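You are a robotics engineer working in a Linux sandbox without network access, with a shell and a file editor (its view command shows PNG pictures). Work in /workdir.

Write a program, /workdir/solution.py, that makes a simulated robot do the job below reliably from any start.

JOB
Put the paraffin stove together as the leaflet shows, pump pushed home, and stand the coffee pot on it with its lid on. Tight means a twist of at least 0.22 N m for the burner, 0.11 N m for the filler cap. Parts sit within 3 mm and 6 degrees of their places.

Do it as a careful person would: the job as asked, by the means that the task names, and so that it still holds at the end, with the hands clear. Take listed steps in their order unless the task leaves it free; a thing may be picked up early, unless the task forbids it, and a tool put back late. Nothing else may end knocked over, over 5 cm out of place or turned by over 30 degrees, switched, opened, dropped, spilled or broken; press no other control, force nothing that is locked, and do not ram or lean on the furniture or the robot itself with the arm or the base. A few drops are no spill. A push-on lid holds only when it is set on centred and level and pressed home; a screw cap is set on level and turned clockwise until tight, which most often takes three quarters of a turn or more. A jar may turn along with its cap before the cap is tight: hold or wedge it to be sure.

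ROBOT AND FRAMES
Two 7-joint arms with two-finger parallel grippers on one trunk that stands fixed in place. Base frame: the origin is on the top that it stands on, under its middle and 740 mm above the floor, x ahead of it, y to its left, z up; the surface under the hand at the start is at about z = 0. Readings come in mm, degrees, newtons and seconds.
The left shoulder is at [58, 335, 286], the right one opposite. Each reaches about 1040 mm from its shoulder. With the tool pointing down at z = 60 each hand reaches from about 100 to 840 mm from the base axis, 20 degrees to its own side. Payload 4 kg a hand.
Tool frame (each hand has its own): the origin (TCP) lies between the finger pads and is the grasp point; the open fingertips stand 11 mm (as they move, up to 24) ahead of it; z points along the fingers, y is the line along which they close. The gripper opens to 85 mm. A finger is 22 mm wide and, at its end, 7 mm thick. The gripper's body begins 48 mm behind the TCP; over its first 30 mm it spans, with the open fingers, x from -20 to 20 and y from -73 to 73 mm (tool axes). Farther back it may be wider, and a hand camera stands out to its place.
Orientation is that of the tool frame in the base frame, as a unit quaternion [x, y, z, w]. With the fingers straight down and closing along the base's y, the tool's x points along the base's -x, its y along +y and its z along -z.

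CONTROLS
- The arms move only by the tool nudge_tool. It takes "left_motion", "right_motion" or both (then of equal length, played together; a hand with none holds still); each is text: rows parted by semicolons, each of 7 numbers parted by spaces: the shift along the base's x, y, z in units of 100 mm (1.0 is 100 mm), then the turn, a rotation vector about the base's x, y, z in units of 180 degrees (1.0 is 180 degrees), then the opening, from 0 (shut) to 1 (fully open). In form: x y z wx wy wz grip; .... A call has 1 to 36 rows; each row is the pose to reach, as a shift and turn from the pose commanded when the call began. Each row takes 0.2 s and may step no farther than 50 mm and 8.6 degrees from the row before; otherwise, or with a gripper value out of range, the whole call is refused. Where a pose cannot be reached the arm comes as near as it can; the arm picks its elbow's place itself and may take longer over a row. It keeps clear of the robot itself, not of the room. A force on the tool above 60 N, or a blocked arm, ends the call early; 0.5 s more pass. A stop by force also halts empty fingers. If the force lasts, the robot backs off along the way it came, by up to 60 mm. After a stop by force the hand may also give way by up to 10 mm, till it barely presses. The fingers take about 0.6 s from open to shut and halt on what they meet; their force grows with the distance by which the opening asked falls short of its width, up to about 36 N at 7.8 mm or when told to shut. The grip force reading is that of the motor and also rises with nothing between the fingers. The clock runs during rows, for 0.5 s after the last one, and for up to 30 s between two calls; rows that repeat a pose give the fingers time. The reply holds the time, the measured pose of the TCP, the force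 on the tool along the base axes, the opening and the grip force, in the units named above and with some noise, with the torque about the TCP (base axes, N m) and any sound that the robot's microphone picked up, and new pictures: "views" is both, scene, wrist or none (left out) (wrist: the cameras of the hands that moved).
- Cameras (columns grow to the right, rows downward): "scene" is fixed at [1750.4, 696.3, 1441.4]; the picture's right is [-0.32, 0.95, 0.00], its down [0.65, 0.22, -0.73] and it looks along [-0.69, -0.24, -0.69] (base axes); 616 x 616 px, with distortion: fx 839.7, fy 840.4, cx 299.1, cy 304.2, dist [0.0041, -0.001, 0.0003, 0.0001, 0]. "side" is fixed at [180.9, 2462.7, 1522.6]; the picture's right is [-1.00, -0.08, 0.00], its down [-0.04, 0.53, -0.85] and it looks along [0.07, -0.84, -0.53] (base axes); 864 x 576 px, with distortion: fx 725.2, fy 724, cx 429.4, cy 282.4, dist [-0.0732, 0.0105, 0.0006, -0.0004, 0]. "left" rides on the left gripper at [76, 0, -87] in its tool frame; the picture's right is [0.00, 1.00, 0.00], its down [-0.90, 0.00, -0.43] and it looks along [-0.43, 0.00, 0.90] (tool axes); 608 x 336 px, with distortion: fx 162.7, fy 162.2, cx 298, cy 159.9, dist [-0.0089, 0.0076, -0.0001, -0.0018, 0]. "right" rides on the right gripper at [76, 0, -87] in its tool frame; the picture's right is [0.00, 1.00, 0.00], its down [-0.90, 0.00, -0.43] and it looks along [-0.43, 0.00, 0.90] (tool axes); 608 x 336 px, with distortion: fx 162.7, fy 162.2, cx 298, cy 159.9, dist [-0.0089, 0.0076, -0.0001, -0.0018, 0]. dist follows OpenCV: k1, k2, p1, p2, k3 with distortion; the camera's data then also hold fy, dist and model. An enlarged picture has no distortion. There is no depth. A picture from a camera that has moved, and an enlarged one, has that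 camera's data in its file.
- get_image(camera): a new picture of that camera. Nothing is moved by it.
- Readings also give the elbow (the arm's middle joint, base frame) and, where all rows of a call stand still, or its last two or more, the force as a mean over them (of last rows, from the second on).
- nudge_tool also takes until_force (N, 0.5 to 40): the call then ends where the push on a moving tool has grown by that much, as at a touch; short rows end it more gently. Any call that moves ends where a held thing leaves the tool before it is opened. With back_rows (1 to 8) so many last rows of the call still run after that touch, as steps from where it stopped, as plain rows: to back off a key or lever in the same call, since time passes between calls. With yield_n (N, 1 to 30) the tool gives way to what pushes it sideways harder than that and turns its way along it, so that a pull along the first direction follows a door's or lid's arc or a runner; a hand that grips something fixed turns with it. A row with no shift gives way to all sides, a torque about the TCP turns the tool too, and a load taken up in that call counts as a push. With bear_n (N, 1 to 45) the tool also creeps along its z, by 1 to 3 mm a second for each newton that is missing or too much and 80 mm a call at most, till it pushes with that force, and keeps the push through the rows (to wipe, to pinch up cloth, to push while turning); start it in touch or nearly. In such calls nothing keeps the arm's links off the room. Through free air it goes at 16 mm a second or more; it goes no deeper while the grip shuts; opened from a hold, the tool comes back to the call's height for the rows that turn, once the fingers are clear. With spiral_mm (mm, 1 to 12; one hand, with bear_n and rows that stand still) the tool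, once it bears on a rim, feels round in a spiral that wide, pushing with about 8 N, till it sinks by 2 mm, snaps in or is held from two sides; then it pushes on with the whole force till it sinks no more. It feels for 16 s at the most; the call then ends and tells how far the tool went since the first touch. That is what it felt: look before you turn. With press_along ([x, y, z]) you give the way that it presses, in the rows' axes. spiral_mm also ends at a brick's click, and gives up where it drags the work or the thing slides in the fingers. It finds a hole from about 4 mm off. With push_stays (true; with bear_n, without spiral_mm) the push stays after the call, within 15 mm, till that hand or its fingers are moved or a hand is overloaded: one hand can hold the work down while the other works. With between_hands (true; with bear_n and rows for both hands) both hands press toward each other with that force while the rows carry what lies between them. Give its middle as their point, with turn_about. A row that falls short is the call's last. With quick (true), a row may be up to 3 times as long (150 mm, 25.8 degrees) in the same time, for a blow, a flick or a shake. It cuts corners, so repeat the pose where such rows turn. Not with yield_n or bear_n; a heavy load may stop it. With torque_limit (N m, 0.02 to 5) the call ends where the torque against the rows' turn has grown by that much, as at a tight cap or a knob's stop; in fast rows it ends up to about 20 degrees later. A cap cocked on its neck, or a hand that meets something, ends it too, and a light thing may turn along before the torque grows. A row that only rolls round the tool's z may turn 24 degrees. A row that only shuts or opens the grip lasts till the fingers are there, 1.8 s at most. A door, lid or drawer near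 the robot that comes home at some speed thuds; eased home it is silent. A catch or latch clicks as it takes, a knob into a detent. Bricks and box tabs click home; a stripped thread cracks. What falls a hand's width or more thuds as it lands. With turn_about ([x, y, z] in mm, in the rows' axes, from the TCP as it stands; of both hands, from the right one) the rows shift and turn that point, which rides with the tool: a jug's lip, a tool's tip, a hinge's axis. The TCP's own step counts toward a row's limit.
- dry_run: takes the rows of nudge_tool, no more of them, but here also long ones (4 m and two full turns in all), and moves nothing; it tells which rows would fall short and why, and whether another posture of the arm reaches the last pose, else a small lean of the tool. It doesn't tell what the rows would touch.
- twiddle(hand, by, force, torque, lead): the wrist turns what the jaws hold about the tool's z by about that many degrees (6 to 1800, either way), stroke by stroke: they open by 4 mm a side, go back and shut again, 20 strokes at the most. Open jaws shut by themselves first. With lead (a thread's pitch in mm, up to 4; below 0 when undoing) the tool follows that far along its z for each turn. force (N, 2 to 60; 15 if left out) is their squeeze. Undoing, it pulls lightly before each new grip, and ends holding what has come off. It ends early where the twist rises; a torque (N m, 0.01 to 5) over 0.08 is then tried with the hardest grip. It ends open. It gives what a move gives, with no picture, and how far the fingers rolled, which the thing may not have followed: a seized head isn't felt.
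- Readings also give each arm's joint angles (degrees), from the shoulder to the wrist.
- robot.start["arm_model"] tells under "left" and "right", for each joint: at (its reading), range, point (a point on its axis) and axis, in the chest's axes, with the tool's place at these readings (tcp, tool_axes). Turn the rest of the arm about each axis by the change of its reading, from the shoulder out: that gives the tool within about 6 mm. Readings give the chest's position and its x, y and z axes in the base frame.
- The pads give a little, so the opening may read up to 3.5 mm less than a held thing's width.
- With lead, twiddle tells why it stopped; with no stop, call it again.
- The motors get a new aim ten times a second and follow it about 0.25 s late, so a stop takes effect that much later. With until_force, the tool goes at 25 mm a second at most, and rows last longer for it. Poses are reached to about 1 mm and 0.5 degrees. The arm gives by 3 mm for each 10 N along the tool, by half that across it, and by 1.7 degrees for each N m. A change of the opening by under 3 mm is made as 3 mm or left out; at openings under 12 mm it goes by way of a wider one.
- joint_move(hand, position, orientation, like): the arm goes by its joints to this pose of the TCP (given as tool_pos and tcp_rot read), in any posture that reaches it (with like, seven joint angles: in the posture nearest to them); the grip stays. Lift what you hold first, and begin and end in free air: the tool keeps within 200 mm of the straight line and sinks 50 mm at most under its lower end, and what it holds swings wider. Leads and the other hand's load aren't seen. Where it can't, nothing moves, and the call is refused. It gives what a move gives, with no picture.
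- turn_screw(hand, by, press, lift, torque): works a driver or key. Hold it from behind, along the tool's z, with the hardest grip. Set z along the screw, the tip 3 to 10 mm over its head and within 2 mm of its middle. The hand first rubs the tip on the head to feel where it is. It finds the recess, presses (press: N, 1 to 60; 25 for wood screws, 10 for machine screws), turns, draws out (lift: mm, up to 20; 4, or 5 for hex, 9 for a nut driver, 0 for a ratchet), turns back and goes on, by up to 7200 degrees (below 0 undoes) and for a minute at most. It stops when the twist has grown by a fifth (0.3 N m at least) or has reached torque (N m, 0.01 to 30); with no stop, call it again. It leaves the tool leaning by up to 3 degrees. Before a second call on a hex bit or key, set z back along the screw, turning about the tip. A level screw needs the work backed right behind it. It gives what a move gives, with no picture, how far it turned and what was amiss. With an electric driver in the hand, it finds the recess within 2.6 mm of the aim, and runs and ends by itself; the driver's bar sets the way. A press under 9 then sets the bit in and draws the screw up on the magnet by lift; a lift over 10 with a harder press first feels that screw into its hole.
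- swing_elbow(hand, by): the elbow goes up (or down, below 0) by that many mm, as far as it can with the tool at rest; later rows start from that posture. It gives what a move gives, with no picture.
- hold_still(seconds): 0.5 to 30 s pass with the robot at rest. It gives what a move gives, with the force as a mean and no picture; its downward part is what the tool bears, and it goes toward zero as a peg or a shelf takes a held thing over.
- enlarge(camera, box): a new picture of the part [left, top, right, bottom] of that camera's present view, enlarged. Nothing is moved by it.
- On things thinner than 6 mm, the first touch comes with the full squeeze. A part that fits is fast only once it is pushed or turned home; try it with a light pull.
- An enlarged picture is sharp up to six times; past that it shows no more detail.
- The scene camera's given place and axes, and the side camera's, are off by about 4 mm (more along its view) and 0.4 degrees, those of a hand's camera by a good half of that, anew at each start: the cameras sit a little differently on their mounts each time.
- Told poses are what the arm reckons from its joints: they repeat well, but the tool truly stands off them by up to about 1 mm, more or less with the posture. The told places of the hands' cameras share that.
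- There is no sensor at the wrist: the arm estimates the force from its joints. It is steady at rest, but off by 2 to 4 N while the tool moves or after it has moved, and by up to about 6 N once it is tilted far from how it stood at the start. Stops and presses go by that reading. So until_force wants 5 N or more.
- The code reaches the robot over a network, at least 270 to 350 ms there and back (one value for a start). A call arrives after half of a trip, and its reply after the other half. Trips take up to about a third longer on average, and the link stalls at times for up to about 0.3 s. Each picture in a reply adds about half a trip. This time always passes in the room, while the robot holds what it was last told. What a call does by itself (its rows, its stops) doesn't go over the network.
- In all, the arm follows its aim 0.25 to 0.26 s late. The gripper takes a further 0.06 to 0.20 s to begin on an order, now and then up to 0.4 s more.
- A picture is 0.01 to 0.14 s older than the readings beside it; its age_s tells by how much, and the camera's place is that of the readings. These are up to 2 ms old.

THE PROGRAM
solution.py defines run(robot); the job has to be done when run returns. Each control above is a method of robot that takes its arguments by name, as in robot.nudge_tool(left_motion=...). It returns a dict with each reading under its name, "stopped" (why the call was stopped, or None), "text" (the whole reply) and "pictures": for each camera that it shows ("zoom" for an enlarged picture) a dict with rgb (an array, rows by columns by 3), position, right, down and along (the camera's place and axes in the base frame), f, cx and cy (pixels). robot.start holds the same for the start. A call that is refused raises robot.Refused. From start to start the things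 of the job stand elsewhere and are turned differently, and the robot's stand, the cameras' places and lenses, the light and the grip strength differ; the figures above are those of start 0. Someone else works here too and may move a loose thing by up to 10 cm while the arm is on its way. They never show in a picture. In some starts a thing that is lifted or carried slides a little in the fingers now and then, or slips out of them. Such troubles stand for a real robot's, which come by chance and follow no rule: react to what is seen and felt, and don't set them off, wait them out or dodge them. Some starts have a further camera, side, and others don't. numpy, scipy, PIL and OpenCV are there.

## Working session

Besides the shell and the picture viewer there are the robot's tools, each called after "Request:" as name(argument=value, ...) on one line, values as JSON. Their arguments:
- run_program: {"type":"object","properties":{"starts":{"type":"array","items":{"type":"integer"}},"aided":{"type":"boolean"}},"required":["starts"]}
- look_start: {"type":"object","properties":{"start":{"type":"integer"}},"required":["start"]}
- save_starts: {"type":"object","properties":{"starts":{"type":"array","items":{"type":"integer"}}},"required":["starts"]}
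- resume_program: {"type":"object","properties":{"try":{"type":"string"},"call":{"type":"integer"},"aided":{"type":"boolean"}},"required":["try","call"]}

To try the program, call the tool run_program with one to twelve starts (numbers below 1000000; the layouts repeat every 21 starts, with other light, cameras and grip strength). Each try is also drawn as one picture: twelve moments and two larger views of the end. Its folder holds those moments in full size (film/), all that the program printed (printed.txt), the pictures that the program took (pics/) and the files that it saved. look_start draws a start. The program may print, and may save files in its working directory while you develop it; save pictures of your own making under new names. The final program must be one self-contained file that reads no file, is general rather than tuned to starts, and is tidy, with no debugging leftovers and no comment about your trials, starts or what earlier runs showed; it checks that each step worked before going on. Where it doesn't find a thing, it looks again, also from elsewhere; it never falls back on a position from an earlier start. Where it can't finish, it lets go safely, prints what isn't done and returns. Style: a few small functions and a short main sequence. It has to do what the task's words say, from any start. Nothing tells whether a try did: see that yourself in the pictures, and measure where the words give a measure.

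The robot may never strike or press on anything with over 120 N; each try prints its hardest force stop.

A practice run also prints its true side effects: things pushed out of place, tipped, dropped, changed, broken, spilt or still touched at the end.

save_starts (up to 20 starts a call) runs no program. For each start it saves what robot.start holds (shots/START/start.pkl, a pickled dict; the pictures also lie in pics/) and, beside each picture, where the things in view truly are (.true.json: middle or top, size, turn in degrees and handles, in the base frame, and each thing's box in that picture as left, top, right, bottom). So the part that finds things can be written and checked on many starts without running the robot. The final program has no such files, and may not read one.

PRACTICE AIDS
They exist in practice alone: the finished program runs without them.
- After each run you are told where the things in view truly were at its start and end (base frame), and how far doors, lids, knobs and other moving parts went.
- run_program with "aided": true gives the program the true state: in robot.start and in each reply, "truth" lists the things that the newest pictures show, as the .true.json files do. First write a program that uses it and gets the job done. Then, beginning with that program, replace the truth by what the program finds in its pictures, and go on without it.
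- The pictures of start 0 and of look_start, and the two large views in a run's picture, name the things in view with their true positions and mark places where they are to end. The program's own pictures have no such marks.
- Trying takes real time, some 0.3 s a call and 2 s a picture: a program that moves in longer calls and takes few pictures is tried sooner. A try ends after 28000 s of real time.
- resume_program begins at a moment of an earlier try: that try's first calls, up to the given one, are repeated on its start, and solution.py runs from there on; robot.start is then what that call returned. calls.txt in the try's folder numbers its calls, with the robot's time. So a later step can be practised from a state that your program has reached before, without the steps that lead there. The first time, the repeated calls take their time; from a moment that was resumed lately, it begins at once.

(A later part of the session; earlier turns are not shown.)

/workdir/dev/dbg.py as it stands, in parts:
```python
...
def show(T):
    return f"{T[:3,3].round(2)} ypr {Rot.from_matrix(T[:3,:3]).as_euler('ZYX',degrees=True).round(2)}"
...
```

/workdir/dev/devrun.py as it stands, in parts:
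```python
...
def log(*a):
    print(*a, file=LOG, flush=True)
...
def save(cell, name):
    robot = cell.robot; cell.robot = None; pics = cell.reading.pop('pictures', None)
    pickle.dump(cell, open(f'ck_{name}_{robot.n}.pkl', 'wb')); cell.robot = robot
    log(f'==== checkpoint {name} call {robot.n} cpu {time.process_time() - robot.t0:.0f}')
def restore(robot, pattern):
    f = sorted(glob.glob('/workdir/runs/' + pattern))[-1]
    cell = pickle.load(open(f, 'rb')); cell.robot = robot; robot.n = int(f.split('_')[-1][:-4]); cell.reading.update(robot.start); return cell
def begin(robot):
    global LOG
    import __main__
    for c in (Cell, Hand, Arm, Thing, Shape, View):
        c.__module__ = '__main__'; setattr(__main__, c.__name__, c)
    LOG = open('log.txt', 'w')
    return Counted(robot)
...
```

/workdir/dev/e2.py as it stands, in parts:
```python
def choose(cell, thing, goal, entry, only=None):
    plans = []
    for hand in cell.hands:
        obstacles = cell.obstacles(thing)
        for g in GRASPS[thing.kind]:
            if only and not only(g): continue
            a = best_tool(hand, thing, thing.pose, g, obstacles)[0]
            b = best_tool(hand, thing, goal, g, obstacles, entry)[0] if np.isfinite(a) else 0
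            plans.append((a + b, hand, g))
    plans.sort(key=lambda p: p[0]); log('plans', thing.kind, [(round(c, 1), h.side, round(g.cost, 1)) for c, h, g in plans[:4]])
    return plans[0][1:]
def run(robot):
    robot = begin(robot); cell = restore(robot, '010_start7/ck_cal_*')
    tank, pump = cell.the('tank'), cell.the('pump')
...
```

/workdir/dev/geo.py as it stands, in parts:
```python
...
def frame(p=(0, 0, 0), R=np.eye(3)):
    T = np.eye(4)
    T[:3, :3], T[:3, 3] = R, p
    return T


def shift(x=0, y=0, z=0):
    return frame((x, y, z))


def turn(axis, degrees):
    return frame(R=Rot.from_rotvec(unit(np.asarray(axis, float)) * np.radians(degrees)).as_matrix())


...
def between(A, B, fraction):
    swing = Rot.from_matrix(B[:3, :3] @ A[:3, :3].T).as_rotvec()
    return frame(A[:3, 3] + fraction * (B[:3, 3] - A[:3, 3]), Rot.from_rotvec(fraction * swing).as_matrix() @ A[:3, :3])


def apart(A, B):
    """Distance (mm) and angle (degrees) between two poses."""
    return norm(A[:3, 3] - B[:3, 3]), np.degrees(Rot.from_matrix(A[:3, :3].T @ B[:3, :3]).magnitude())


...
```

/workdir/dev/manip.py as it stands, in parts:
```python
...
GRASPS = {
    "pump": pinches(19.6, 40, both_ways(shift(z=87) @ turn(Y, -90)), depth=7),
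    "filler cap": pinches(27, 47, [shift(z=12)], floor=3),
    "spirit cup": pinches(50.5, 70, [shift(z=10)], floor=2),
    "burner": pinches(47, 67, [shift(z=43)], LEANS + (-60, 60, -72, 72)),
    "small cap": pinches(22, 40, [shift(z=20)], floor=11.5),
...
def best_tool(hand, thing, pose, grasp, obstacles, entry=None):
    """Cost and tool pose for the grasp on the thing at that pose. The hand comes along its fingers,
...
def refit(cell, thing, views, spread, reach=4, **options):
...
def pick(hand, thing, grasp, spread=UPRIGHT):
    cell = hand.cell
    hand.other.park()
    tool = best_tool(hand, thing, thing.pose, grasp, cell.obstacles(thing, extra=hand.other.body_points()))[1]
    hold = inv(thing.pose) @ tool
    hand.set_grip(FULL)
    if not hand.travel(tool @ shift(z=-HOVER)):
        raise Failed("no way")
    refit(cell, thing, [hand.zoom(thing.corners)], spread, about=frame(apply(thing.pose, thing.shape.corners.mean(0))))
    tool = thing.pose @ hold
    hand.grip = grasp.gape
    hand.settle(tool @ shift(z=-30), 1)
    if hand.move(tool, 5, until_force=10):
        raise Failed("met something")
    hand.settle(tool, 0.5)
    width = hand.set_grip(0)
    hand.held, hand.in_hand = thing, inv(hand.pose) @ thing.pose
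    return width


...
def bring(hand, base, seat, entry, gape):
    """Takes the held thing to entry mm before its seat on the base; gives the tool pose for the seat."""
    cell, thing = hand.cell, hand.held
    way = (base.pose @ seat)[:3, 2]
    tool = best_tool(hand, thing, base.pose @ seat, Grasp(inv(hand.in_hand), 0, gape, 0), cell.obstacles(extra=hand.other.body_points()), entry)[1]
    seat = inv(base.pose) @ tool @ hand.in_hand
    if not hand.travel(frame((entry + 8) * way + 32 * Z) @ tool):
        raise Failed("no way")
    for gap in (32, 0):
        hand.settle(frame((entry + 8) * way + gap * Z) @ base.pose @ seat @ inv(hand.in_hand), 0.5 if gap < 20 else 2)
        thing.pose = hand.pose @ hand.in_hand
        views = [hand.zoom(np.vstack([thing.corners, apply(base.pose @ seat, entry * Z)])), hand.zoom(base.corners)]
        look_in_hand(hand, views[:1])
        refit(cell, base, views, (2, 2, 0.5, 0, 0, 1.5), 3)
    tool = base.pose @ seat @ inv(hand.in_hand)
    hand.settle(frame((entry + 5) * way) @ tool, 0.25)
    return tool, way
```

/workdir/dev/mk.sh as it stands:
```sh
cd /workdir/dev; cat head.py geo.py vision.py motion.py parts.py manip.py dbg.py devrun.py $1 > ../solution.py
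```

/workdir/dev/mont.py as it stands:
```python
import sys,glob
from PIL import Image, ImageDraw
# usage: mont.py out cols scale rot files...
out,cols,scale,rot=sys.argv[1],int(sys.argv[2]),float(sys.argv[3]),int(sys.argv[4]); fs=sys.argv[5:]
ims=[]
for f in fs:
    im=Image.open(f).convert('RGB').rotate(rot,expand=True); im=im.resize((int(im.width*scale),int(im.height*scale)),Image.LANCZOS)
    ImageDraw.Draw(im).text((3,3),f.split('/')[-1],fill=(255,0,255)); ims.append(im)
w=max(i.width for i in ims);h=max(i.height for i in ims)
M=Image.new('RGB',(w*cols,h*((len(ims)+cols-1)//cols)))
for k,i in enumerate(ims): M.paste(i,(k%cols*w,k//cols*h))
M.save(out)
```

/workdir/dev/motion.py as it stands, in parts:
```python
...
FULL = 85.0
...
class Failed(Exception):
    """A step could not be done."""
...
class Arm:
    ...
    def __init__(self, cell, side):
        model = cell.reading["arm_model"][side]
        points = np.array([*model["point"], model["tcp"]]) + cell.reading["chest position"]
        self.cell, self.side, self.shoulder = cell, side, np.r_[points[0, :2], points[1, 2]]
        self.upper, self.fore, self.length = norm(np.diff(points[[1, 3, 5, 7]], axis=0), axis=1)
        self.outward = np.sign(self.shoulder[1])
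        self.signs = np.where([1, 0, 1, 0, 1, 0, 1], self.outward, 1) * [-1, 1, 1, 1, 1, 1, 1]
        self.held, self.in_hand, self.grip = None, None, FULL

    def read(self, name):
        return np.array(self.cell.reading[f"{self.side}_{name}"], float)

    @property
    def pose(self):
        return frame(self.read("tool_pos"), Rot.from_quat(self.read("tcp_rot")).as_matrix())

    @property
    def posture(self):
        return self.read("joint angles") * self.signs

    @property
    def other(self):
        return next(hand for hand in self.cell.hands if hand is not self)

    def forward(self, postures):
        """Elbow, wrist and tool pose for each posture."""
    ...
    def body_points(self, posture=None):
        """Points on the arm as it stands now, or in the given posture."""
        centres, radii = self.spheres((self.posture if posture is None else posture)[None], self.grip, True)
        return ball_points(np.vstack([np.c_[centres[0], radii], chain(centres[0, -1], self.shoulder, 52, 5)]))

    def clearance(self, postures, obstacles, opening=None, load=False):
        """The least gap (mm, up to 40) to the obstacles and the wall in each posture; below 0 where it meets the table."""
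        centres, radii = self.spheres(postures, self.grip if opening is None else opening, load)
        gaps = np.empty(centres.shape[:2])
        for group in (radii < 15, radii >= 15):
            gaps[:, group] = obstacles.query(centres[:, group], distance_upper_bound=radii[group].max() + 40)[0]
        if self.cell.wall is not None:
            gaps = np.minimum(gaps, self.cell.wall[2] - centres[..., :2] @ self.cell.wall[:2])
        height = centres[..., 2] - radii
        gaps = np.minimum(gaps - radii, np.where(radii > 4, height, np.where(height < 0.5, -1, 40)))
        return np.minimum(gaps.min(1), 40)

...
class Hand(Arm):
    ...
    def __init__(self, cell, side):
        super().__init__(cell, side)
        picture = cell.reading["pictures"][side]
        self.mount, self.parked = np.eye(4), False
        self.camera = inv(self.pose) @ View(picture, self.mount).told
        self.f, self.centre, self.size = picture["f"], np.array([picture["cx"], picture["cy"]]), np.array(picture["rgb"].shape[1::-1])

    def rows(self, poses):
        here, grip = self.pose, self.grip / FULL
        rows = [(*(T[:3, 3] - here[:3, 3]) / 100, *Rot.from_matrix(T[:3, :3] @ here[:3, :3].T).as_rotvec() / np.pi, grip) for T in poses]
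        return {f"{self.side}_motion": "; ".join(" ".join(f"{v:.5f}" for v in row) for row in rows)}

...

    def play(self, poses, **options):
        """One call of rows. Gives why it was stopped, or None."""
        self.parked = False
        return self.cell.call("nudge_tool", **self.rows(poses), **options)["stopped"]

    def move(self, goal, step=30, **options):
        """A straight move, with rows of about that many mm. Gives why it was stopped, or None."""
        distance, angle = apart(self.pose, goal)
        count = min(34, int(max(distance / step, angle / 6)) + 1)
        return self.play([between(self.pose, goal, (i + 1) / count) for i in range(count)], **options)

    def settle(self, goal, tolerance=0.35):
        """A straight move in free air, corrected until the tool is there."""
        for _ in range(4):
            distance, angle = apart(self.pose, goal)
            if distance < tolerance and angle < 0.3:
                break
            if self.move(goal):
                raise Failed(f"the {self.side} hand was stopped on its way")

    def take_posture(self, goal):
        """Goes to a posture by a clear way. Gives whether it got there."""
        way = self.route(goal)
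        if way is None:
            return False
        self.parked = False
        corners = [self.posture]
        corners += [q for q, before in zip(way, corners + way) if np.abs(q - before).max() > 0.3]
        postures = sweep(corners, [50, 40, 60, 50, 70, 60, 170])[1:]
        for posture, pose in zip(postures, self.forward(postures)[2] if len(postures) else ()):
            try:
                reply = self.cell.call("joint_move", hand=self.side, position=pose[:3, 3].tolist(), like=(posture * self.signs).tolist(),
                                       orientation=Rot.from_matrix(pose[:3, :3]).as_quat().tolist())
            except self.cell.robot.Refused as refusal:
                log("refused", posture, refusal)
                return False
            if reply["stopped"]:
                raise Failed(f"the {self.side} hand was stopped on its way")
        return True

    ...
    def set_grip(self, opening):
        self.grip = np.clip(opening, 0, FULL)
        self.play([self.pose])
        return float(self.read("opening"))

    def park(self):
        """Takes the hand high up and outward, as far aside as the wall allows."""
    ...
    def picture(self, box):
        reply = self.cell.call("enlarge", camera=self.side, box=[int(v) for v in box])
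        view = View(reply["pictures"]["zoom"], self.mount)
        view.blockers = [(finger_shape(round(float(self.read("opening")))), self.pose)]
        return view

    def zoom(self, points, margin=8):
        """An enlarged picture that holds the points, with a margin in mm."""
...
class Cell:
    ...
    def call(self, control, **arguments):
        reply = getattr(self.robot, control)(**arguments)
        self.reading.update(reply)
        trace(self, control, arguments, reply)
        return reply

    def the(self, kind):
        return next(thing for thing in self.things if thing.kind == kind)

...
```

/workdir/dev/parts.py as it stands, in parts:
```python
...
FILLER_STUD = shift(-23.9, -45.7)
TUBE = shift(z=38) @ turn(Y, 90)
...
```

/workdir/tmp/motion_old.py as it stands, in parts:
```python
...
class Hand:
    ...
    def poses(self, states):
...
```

View /workdir/tmp/a.png

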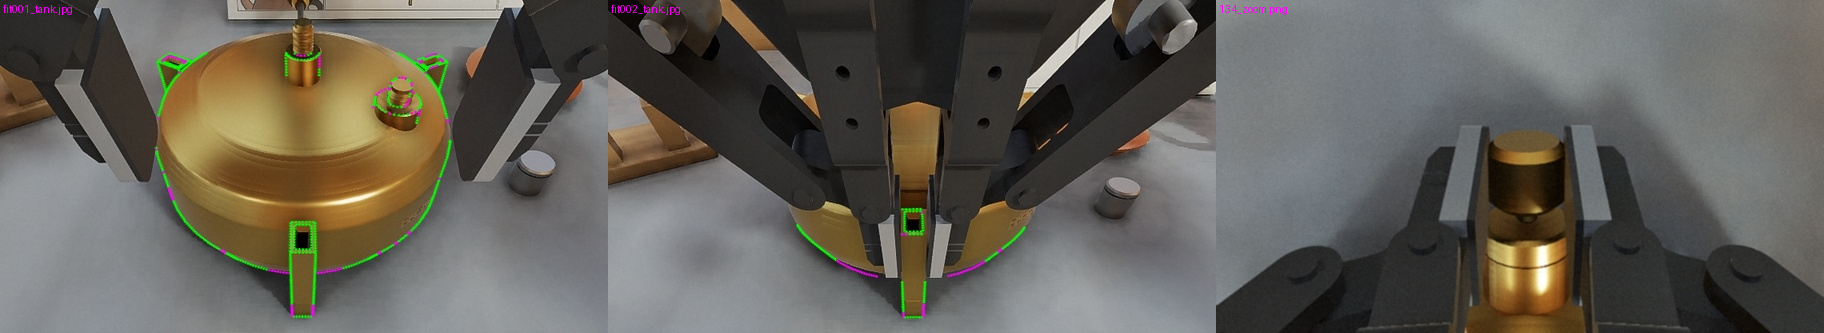

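```bash
cd /workdir
python3 - <<'E'
s=open('dev/motion.py').read()
s=s.replace('''        self.held, self.in_hand, self.grip = None, None, FULL
''','''        self.held, self.in_hand = None, None
''')
s=s.replace('''    @property
    def other(self):''','''    @property
    def opening(self):
        return min(FULL, float(self.read("opening")))

    @property
    def other(self):''')
s=s.replace("[None], self.grip, True)","[None], self.opening, True)").replace("self.grip if opening is None else opening","self.opening if opening is None else opening")
s=s.replace("        self.mount, self.parked = np.eye(4), False\n","        self.mount, self.parked, self.aim, self.grip = np.eye(4), False, self.pose, FULL\n")
s=s.replace("here, grip = self.pose, self.grip / FULL","here, grip = self.aim, self.grip / FULL")
old=s[s.index("    def play("):s.index("    def take_posture")]
new='''    def play(self, poses, **options):
        """One call of rows. Gives why it was stopped, or None."""
        stopped = self.cell.call("nudge_tool", **self.rows(poses), **options)["stopped"]
        self.parked, self.aim = False, self.pose if stopped or "bear_n" in options else poses[-1]
        return stopped

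    def move(self, goal, step=30, **options):
        """A straight move, with rows of about that many mm. Gives why it was stopped, or None."""
        distance, angle = apart(self.aim, goal)
        count = min(36, int(max(distance / step, angle / 6)) + 1)
        return self.play([between(self.aim, goal, (i + 1) / count) for i in range(count)], **options)

    def settle(self, goal):
        """A straight move in free air."""
        for _ in range(3):
            if self.move(goal):
                raise Failed(f"the {self.side} hand was stopped on its way")
            distance, angle = apart(self.pose, goal)
            if distance < 1.2 and angle < 0.8:
                break
            self.aim = self.pose

'''
s=s.replace(old,new)
s=s.replace('''            if reply["stopped"]:
                raise''','''            self.aim = self.pose if reply["stopped"] else pose
            if reply["stopped"]:
                raise''')
s=s.replace('''        self.play([self.pose])
        return float(self.read("opening"))''','''        self.play([self.aim])
        return self.opening''')
s=s.replace('round(float(self.read("opening")))','round(self.opening)')
open('dev/motion.py','w').write(s)
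s=open('dev/manip.py').read()
s=s.replace("hand.settle(tool @ shift(z=-30), 1)","hand.settle(tool @ shift(z=-30))").replace("    hand.settle(tool, 0.5)\n","")
s=s.replace(" @ inv(hand.in_hand), 0.5 if gap < 20 else 2)"," @ inv(hand.in_hand))").replace("@ tool, 0.25)","@ tool)")
open('dev/manip.py','w').write(s)
s=open('dev/devrun.py').read()
s=s.replace("cell.reading.update(robot.start); return cell","cell.reading.update(robot.start)\n    for h in cell.hands:\n        if not hasattr(h, 'aim'): h.aim = h.pose\n    return cell")
s+='''def choose(cell, thing, goal, entry, only=None):
    plans = []
    for hand in cell.hands:
        obstacles = cell.obstacles(thing)
        for g in GRASPS[thing.kind]:
            if only and not only(g): continue
            a = best_tool(hand, thing, thing.pose, g, obstacles)[0]
            b = best_tool(hand, thing, goal, g, obstacles, entry)[0] if np.isfinite(a) else 0
            plans.append((a + b, hand, g))
    plans.sort(key=lambda p: p[0]); log('plans', thing.kind, [(round(float(c), 1), h.side, round(g.cost, 1)) for c, h, g in plans[:4]])
    if not np.isfinite(plans[0][0]): raise Failed('no plan')
    return plans[0][1:]
'''
open('dev/devrun.py','w').write(s)
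E
cat > dev/e3.py <<'E'
def run(robot):
    robot = begin(robot); cell = restore(robot, '012_start7/ck_held_*'); robot.n = 108
    L, R = cell.hands
    tank, pump, cap = cell.the('tank'), cell.the('pump'), cell.the('filler cap')
    pump.pose = tank.pose @ TUBE @ shift(z=27); L.held = None; L.grip = 40; R.grip = 34; tank.riders.append(pump)
    L.park(); R.park()
    seat = FILLER_STUD @ shift(z=78)
    hand, g = choose(cell, cap, tank.pose @ seat, 10, lambda g: g.cost == 0)
    pick(hand, cap, g)
    hand.settle(shift(z=60) @ hand.aim)
    tool, way = bring(hand, tank, seat, 10, 40)
    log('seat tool', show(tool))
    hand.move(frame(-3 * way) @ tool, 1, until_force=6)
    log('short', (hand.pose - tool)[:3, 3] @ way)
    hand.zoom(cap.corners, 15)
    save(cell, 'filler')
    for i in range(3):
        r = cell.call('twiddle', hand=hand.side, by=400, lead=1.5, torque=0.16, force=20)
        log(r['text'][-600:]); log('short', (hand.pose - tool)[:3, 3] @ way); hand.aim = hand.pose
        refit(cell, tank, [hand.zoom(tank.corners)], (5, 5, 0.5, 0, 0, 10), 8)
E
sh dev/mk.sh e3.py
```

```text
(no output)
```

Request:
resume_program(try="012_start7", call=108)

```text
start 7: the program ran to its end; ended at 362 s after 33 calls; force stops 0; side effects: none; picture: runs/013_start7/film.png
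truly, at the start (base frame, mm): stove tank middle [377.0, 35.0, 52.0], turned -1.0 degrees; pump plunger middle [176.0, -182.0, 20.0], turned 31.0 degrees; spirit cup middle [202.0, -58.0, 7.0], turned 49.0 degrees; small burner cap middle [375.0, -110.0, 10.0], turned -164.0 degrees; large burner cap middle [159.0, 117.0, 14.0], turned 35.0 degrees; stove leg middle [485.0, 250.0, 99.0], turned -149.0 degrees; stove leg middle [459.0, 293.0, 99.0], turned -149.0 degrees; stove leg middle [433.0, 336.0, 99.0], turned -149.0 degrees; pot ring middle [344.0, 561.0, 5.0], turned -151.0 degrees; copper coffee pot middle [451.0, -338.0, 46.0], turned 104.0 degrees; coffee pot lid middle [488.0, -142.0, 21.0], turned 65.0 degrees; filler cap middle [219.0, 168.0, 9.0], turned 162.0 degrees; burner middle [201.0, 418.0, 20.0], turned 121.0 degrees; stove leaflet middle [684.0, -111.0, 133.0], turned -90.0 degrees; leg stand middle [454.0, 290.0, 23.0], turned -59.0 degrees; burner peg middle [245.0, 245.0, 12.0], turned -90.0 degrees
truly, at the end (base frame, mm): stove tank middle [375.0, 34.0, 52.0], turned -3.0 degrees; pump plunger middle [452.0, 30.0, 38.0], turned 87.0 degrees; spirit cup middle [202.0, -58.0, 7.0], turned 49.0 degrees; small burner cap middle [375.0, -110.0, 10.0], turned -164.0 degrees; large burner cap middle [159.0, 117.0, 14.0], turned 35.0 degrees; stove leg middle [485.0, 250.0, 99.0], turned -149.0 degrees; stove leg middle [459.0, 293.0, 99.0], turned -149.0 degrees; stove leg middle [433.0, 336.0, 99.0], turned -149.0 degrees; pot ring middle [344.0, 561.0, 5.0], turned -151.0 degrees; copper coffee pot middle [451.0, -338.0, 46.0], turned 104.0 degrees; coffee pot lid middle [488.0, -142.0, 21.0], turned 65.0 degrees; filler cap middle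 [352.0, -10.0, 87.0], turned 148.0 degrees; burner middle [201.0, 418.0, 20.0], turned 121.0 degrees; pump rest middle [177.0, -181.0, 11.0], turned -60.0 degrees; burner peg middle [245.0, 245.0, 12.0], turned -90.0 degrees; leg stand middle [454.0, 290.0, 23.0], turned -59.0 degrees
```

```bash
cd /workdir && cut -c1-520 runs/013_start7/log.txt | grep -v -e joint_move -e "^left_" -e "^right_" -e "^chest" -e "^head"; python3 dev/mont.py tmp/a.png 3 0.8 0 runs/013_start7/fit00[1-5]* $(ls runs/013_start7/pics/*.png | tail -4)
```

```text
plans filler cap [(0.7, 'right', 0.0), (inf, 'left', 0.0)]
#115 t=233.5 nudge_tool  R p=[222.9, -613.1, 594.6] F=[-0.2, 0.0, -1.3] T=[-0.16, -0.1, 0.09] w=85.1 
#119 t=None enlarge {'camera': 'right', 'box': [246, 125, 347, 181]} 
   fit filler cap 0.67 [218.72 168.69   0.08] ypr [162.01   0.    -0.  ] moved [ 0.48 -0.57  0.08] ypr [ 0.01  0.   -0.  ]
#120 t=244.6 nudge_tool  R p=[218.7, 168.7, 56.7] F=[-1.0, 0.1, -0.3] T=[-0.04, -0.13, 0.11] w=47.2 
#121 t=246.6 nudge_tool {'until_force': 10} R p=[218.9, 168.6, 26.4] F=[0.1, -1.6, 0.0] T=[0.19, 0.1, 0.12] w=47.2 
#122 t=248.6 nudge_tool  R p=[218.9, 168.8, 26.9] F=[0.0, -1.2, 0.5] T=[0.18, 0.08, 0.04] w=26.8 
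#123 t=250.1 nudge_tool  R p=[218.7, 168.5, 86.6] F=[0.2, -0.6, -1.1] T=[0.08, 0.1, 0.06] w=26.8 
#127 t=256.1 nudge_tool  R p=[355.5, -9.7, 154.9] F=[-0.1, -0.5, -0.3] T=[0.01, 0.02, -0.07] w=26.8 
#128 t=None enlarge {'camera': 'right', 'box': [237, 153, 355, 218]} 
#129 t=None enlarge {'camera': 'right', 'box': [116, 0, 482, 202]} 
   fit filler cap 0.73 [355.21  -9.47 128.58] ypr [149.74  -0.23  -0.15] moved [ 0.15 -0.29  0.5 ] ypr [ 0.   -0.05 -0.31]
   fit tank 0.62 [378.83  36.57   0.18] ypr [-0.61 -0.    0.  ] moved [-0.43  0.92  0.42] ypr [-0.2 -0.  -0. ]
#130 t=258.8 nudge_tool  R p=[354.4, -9.4, 122.4] F=[-0.8, -0.3, -1.1] T=[0.0, 0.02, -0.02] w=26.8 
#131 t=None enlarge {'camera': 'right', 'box': [241, 157, 351, 218]} 
#132 t=None enlarge {'camera': 'right', 'box': [72, 0, 525, 250]} 
   fit filler cap 0.70 [354.11  -8.85  96.55] ypr [149.33  -0.06  -0.33] moved [ 0.25 -0.33  0.48] ypr [ 0.   -0.03 -0.29]
   fit tank 0.61 [377.92  35.94  -0.3 ] ypr [-0.27 -0.    0.  ] moved [-0.9  -0.63 -0.48] ypr [ 0.34 -0.   -0.  ]
#133 t=261.0 nudge_tool  R p=[354.2, -10.1, 118.7] F=[-0.6, -0.7, 0.4] T=[-0.03, -0.1, 0.0] w=26.8 
seat tool [354.14 -10.05 103.55] ypr [  59.48    0.88 -179.88]
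#134 t=264.5 nudge_tool {'until_force': 6} R p=[354.2, -10.3, 109.7] F=[0.1, -0.8, 0.0] T=[0.2, 0.15, 0.09] w=26.8 stopped in row 13 (right hand): the force on the tool changed by as much as was asked; the commanded pose now lies on the row's line, as far along as the tool got
short 6.1504583491873195
#135 t=None enlarge {'camera': 'right', 'box': [216, 154, 374, 241]} 
==== checkpoint filler call 135 cpu 1
#136 t=288.6 twiddle {'by': 400, 'lead': 1.5, 'torque': 0.16, 'force': 20} R p=[354.7, -10.2, 107.7] F=[-0.5, -1.2, -0.7] T=[0.22, -0.12, 0.05] w=40.9 fingers rolled: 400.0 | strokes: 3
.3
fingers rolled: 400.0
strokes: 3
short 4.150457893538926
#137 t=None enlarge {'camera': 'right', 'box': [176, 93, 471, 257]} 
   fit tank 0.59 [377.92  35.02   0.28] ypr [-0.97 -0.    0.  ] moved [ 0.01 -0.92  0.58] ypr [-0.7 -0.   0. ]
#138 t=332.1 twiddle {'by': 400, 'lead': 1.5, 'torque': 0.16, 'force': 20} R p=[352.6, -9.9, 107.4] F=[-0.5, -1.8, -0.5] T=[0.18, 0.03, 0.0] w=40.9 fingers rolled: 400.0 | strokes: 4
: 40.3
fingers rolled: 400.0
strokes: 4
short 3.8504585423811646
#139 t=None enlarge {'camera': 'right', 'box': [43, 37, 408, 238]} 
   fit tank 0.66 [377.8   35.4   -0.01] ypr [-1.73 -0.    0.  ] moved [-0.12  0.37 -0.29] ypr [-0.77  0.   -0.  ]
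#140 t=361.7 twiddle {'by': 400, 'lead': 1.5, 'torque': 0.16, 'force': 20} R p=[351.3, -8.9, 105.8] F=[-0.1, -1.2, 0.7] T=[0.06, -0.05, -0.07] w=40.0 fingers rolled: 266.0 | strokes: 4 | stopped: the twist at the wrist rose to the torque asked for
, 4.9, 60.2, 0.6, 104.9, -0.5]
fingers rolled: 266.0
strokes: 4
stopped: the twist at the wrist rose to the torque asked for
short 2.2504575135108724
#141 t=None enlarge {'camera': 'right', 'box': [76, 64, 408, 248]} 
   fit tank 0.66 [378.11  34.62   0.21] ypr [-2.97 -0.    0.  ] moved [ 0.32 -0.76  0.22] ypr [-1.24  0.   -0.  ]
```

View /workdir/tmp/a.png

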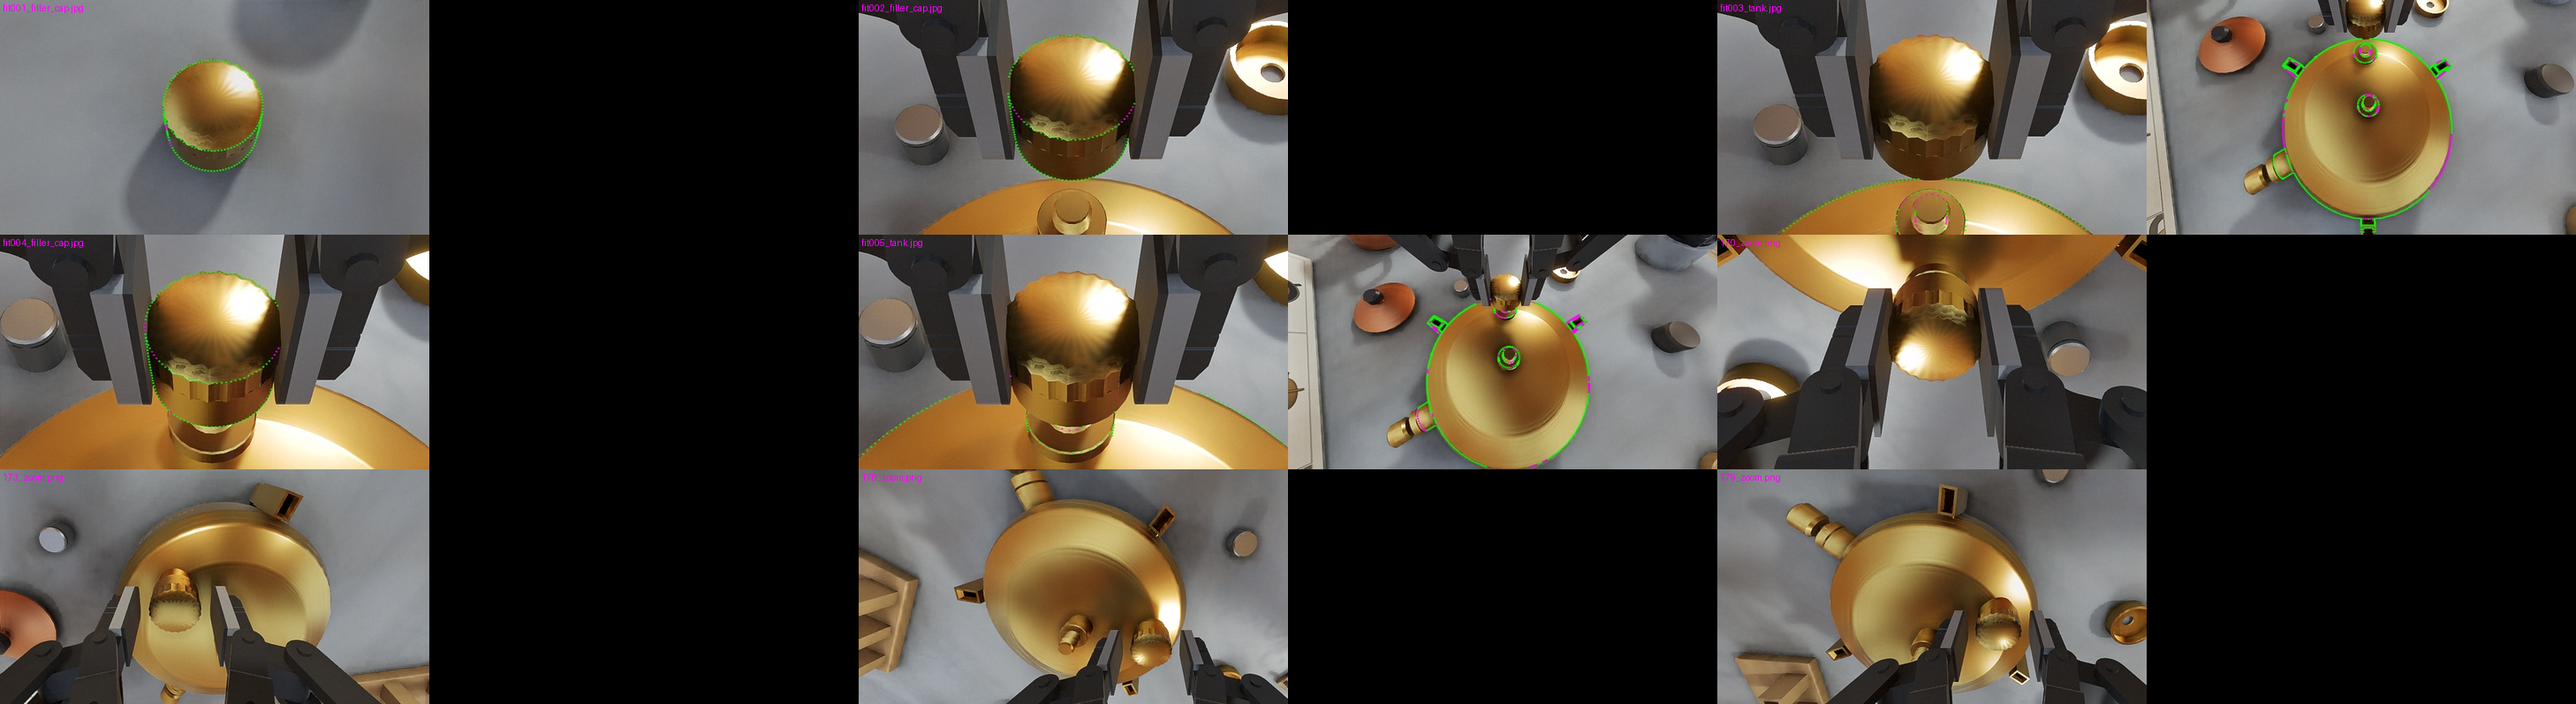

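```bash
cd /workdir && cat > dev/e3.py <<'E'
def roll(hand, degrees, step=20, **options):
    start, n = hand.aim, int(np.ceil(abs(degrees) / step))
    before = hand.posture[6]
    stopped = hand.play([start @ turn(Z, degrees * (i + 1) / n) for i in range(n)], **options)
    log('   rolled', round(hand.posture[6] - before, 1), 'posture', hand.posture)
    return stopped
def run(robot):
    robot = begin(robot); cell = restore(robot, '013_start7/ck_filler_*')
    L, R = cell.hands; hand = R
    tank, pump, cap = cell.the('tank'), cell.the('pump'), cell.the('filler cap')
    axis = hand.aim.copy()
    for i in range(6):
        s = roll(hand, min(300, 155 - hand.posture[6]), bear_n=6, torque_limit=0.1)
        if s: break
        hand.set_grip(37); roll(hand, -300); hand.set_grip(0)
    cell.call('hold_still', seconds=1)
    hand.set_grip(37); refit(cell, tank, [hand.zoom(tank.corners)], (5, 5, 0.5, 0, 0, 10), 8)
    roll(hand, -hand.posture[6] - 100); hand.set_grip(0)
    cell.call('hold_still', seconds=1)
    for tq in (0.15, 0.2, 0.3, 0.45, 0.6, 0.9):
        roll(hand, 36, 1.0, bear_n=25, torque_limit=tq)
        cell.call('hold_still', seconds=1)
        hand.set_grip(37); cell.call('hold_still', seconds=1)
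        refit(cell, tank, [hand.zoom(tank.corners)], (5, 5, 0.5, 0, 0, 10), 10)
        hand.set_grip(0)
    hand.set_grip(37); hand.move(shift(z=50) @ hand.aim)
E
sh dev/mk.sh e3.py
```

```text
(no output)
```

Request:
resume_program(try="013_start7", call=135)

```text
start 7: the program ran to its end; ended at 385 s after 49 calls; force stops 0; side effects: none; picture: runs/014_start7/film.png
truly, at the start (base frame, mm): stove tank middle [377.0, 35.0, 52.0], turned -1.0 degrees; pump plunger middle [176.0, -182.0, 20.0], turned 31.0 degrees; spirit cup middle [202.0, -58.0, 7.0], turned 49.0 degrees; small burner cap middle [375.0, -110.0, 10.0], turned -164.0 degrees; large burner cap middle [159.0, 117.0, 14.0], turned 35.0 degrees; stove leg middle [485.0, 250.0, 99.0], turned -149.0 degrees; stove leg middle [459.0, 293.0, 99.0], turned -149.0 degrees; stove leg middle [433.0, 336.0, 99.0], turned -149.0 degrees; pot ring middle [344.0, 561.0, 5.0], turned -151.0 degrees; copper coffee pot middle [451.0, -338.0, 46.0], turned 104.0 degrees; coffee pot lid middle [488.0, -142.0, 21.0], turned 65.0 degrees; filler cap middle [219.0, 168.0, 9.0], turned 162.0 degrees; burner middle [201.0, 418.0, 20.0], turned 121.0 degrees; stove leaflet middle [684.0, -111.0, 133.0], turned -90.0 degrees; leg stand middle [454.0, 290.0, 23.0], turned -59.0 degrees; burner peg middle [245.0, 245.0, 12.0], turned -90.0 degrees
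truly, at the end (base frame, mm): stove tank middle [375.0, 33.0, 52.0], turned -1.0 degrees; pump plunger middle [452.0, 32.0, 38.0], turned 89.0 degrees; spirit cup middle [202.0, -58.0, 7.0], turned 49.0 degrees; small burner cap middle [375.0, -110.0, 10.0], turned -164.0 degrees; large burner cap middle [159.0, 117.0, 14.0], turned 35.0 degrees; stove leg middle [485.0, 250.0, 99.0], turned -149.0 degrees; stove leg middle [459.0, 293.0, 99.0], turned -149.0 degrees; stove leg middle [433.0, 336.0, 99.0], turned -149.0 degrees; pot ring middle [344.0, 561.0, 5.0], turned -151.0 degrees; copper coffee pot middle [451.0, -338.0, 46.0], turned 104.0 degrees; coffee pot lid middle [488.0, -142.0, 21.0], turned 65.0 degrees; filler cap middle [353.0, -12.0, 90.0], turned 112.0 degrees; burner middle [201.0, 418.0, 20.0], turned 121.0 degrees; pump rest middle [177.0, -181.0, 11.0], turned -60.0 degrees; burner peg middle [245.0, 245.0, 12.0], turned -90.0 degrees; stove leaflet middle [684.0, -111.0, 133.0], turned -90.0 degrees
```

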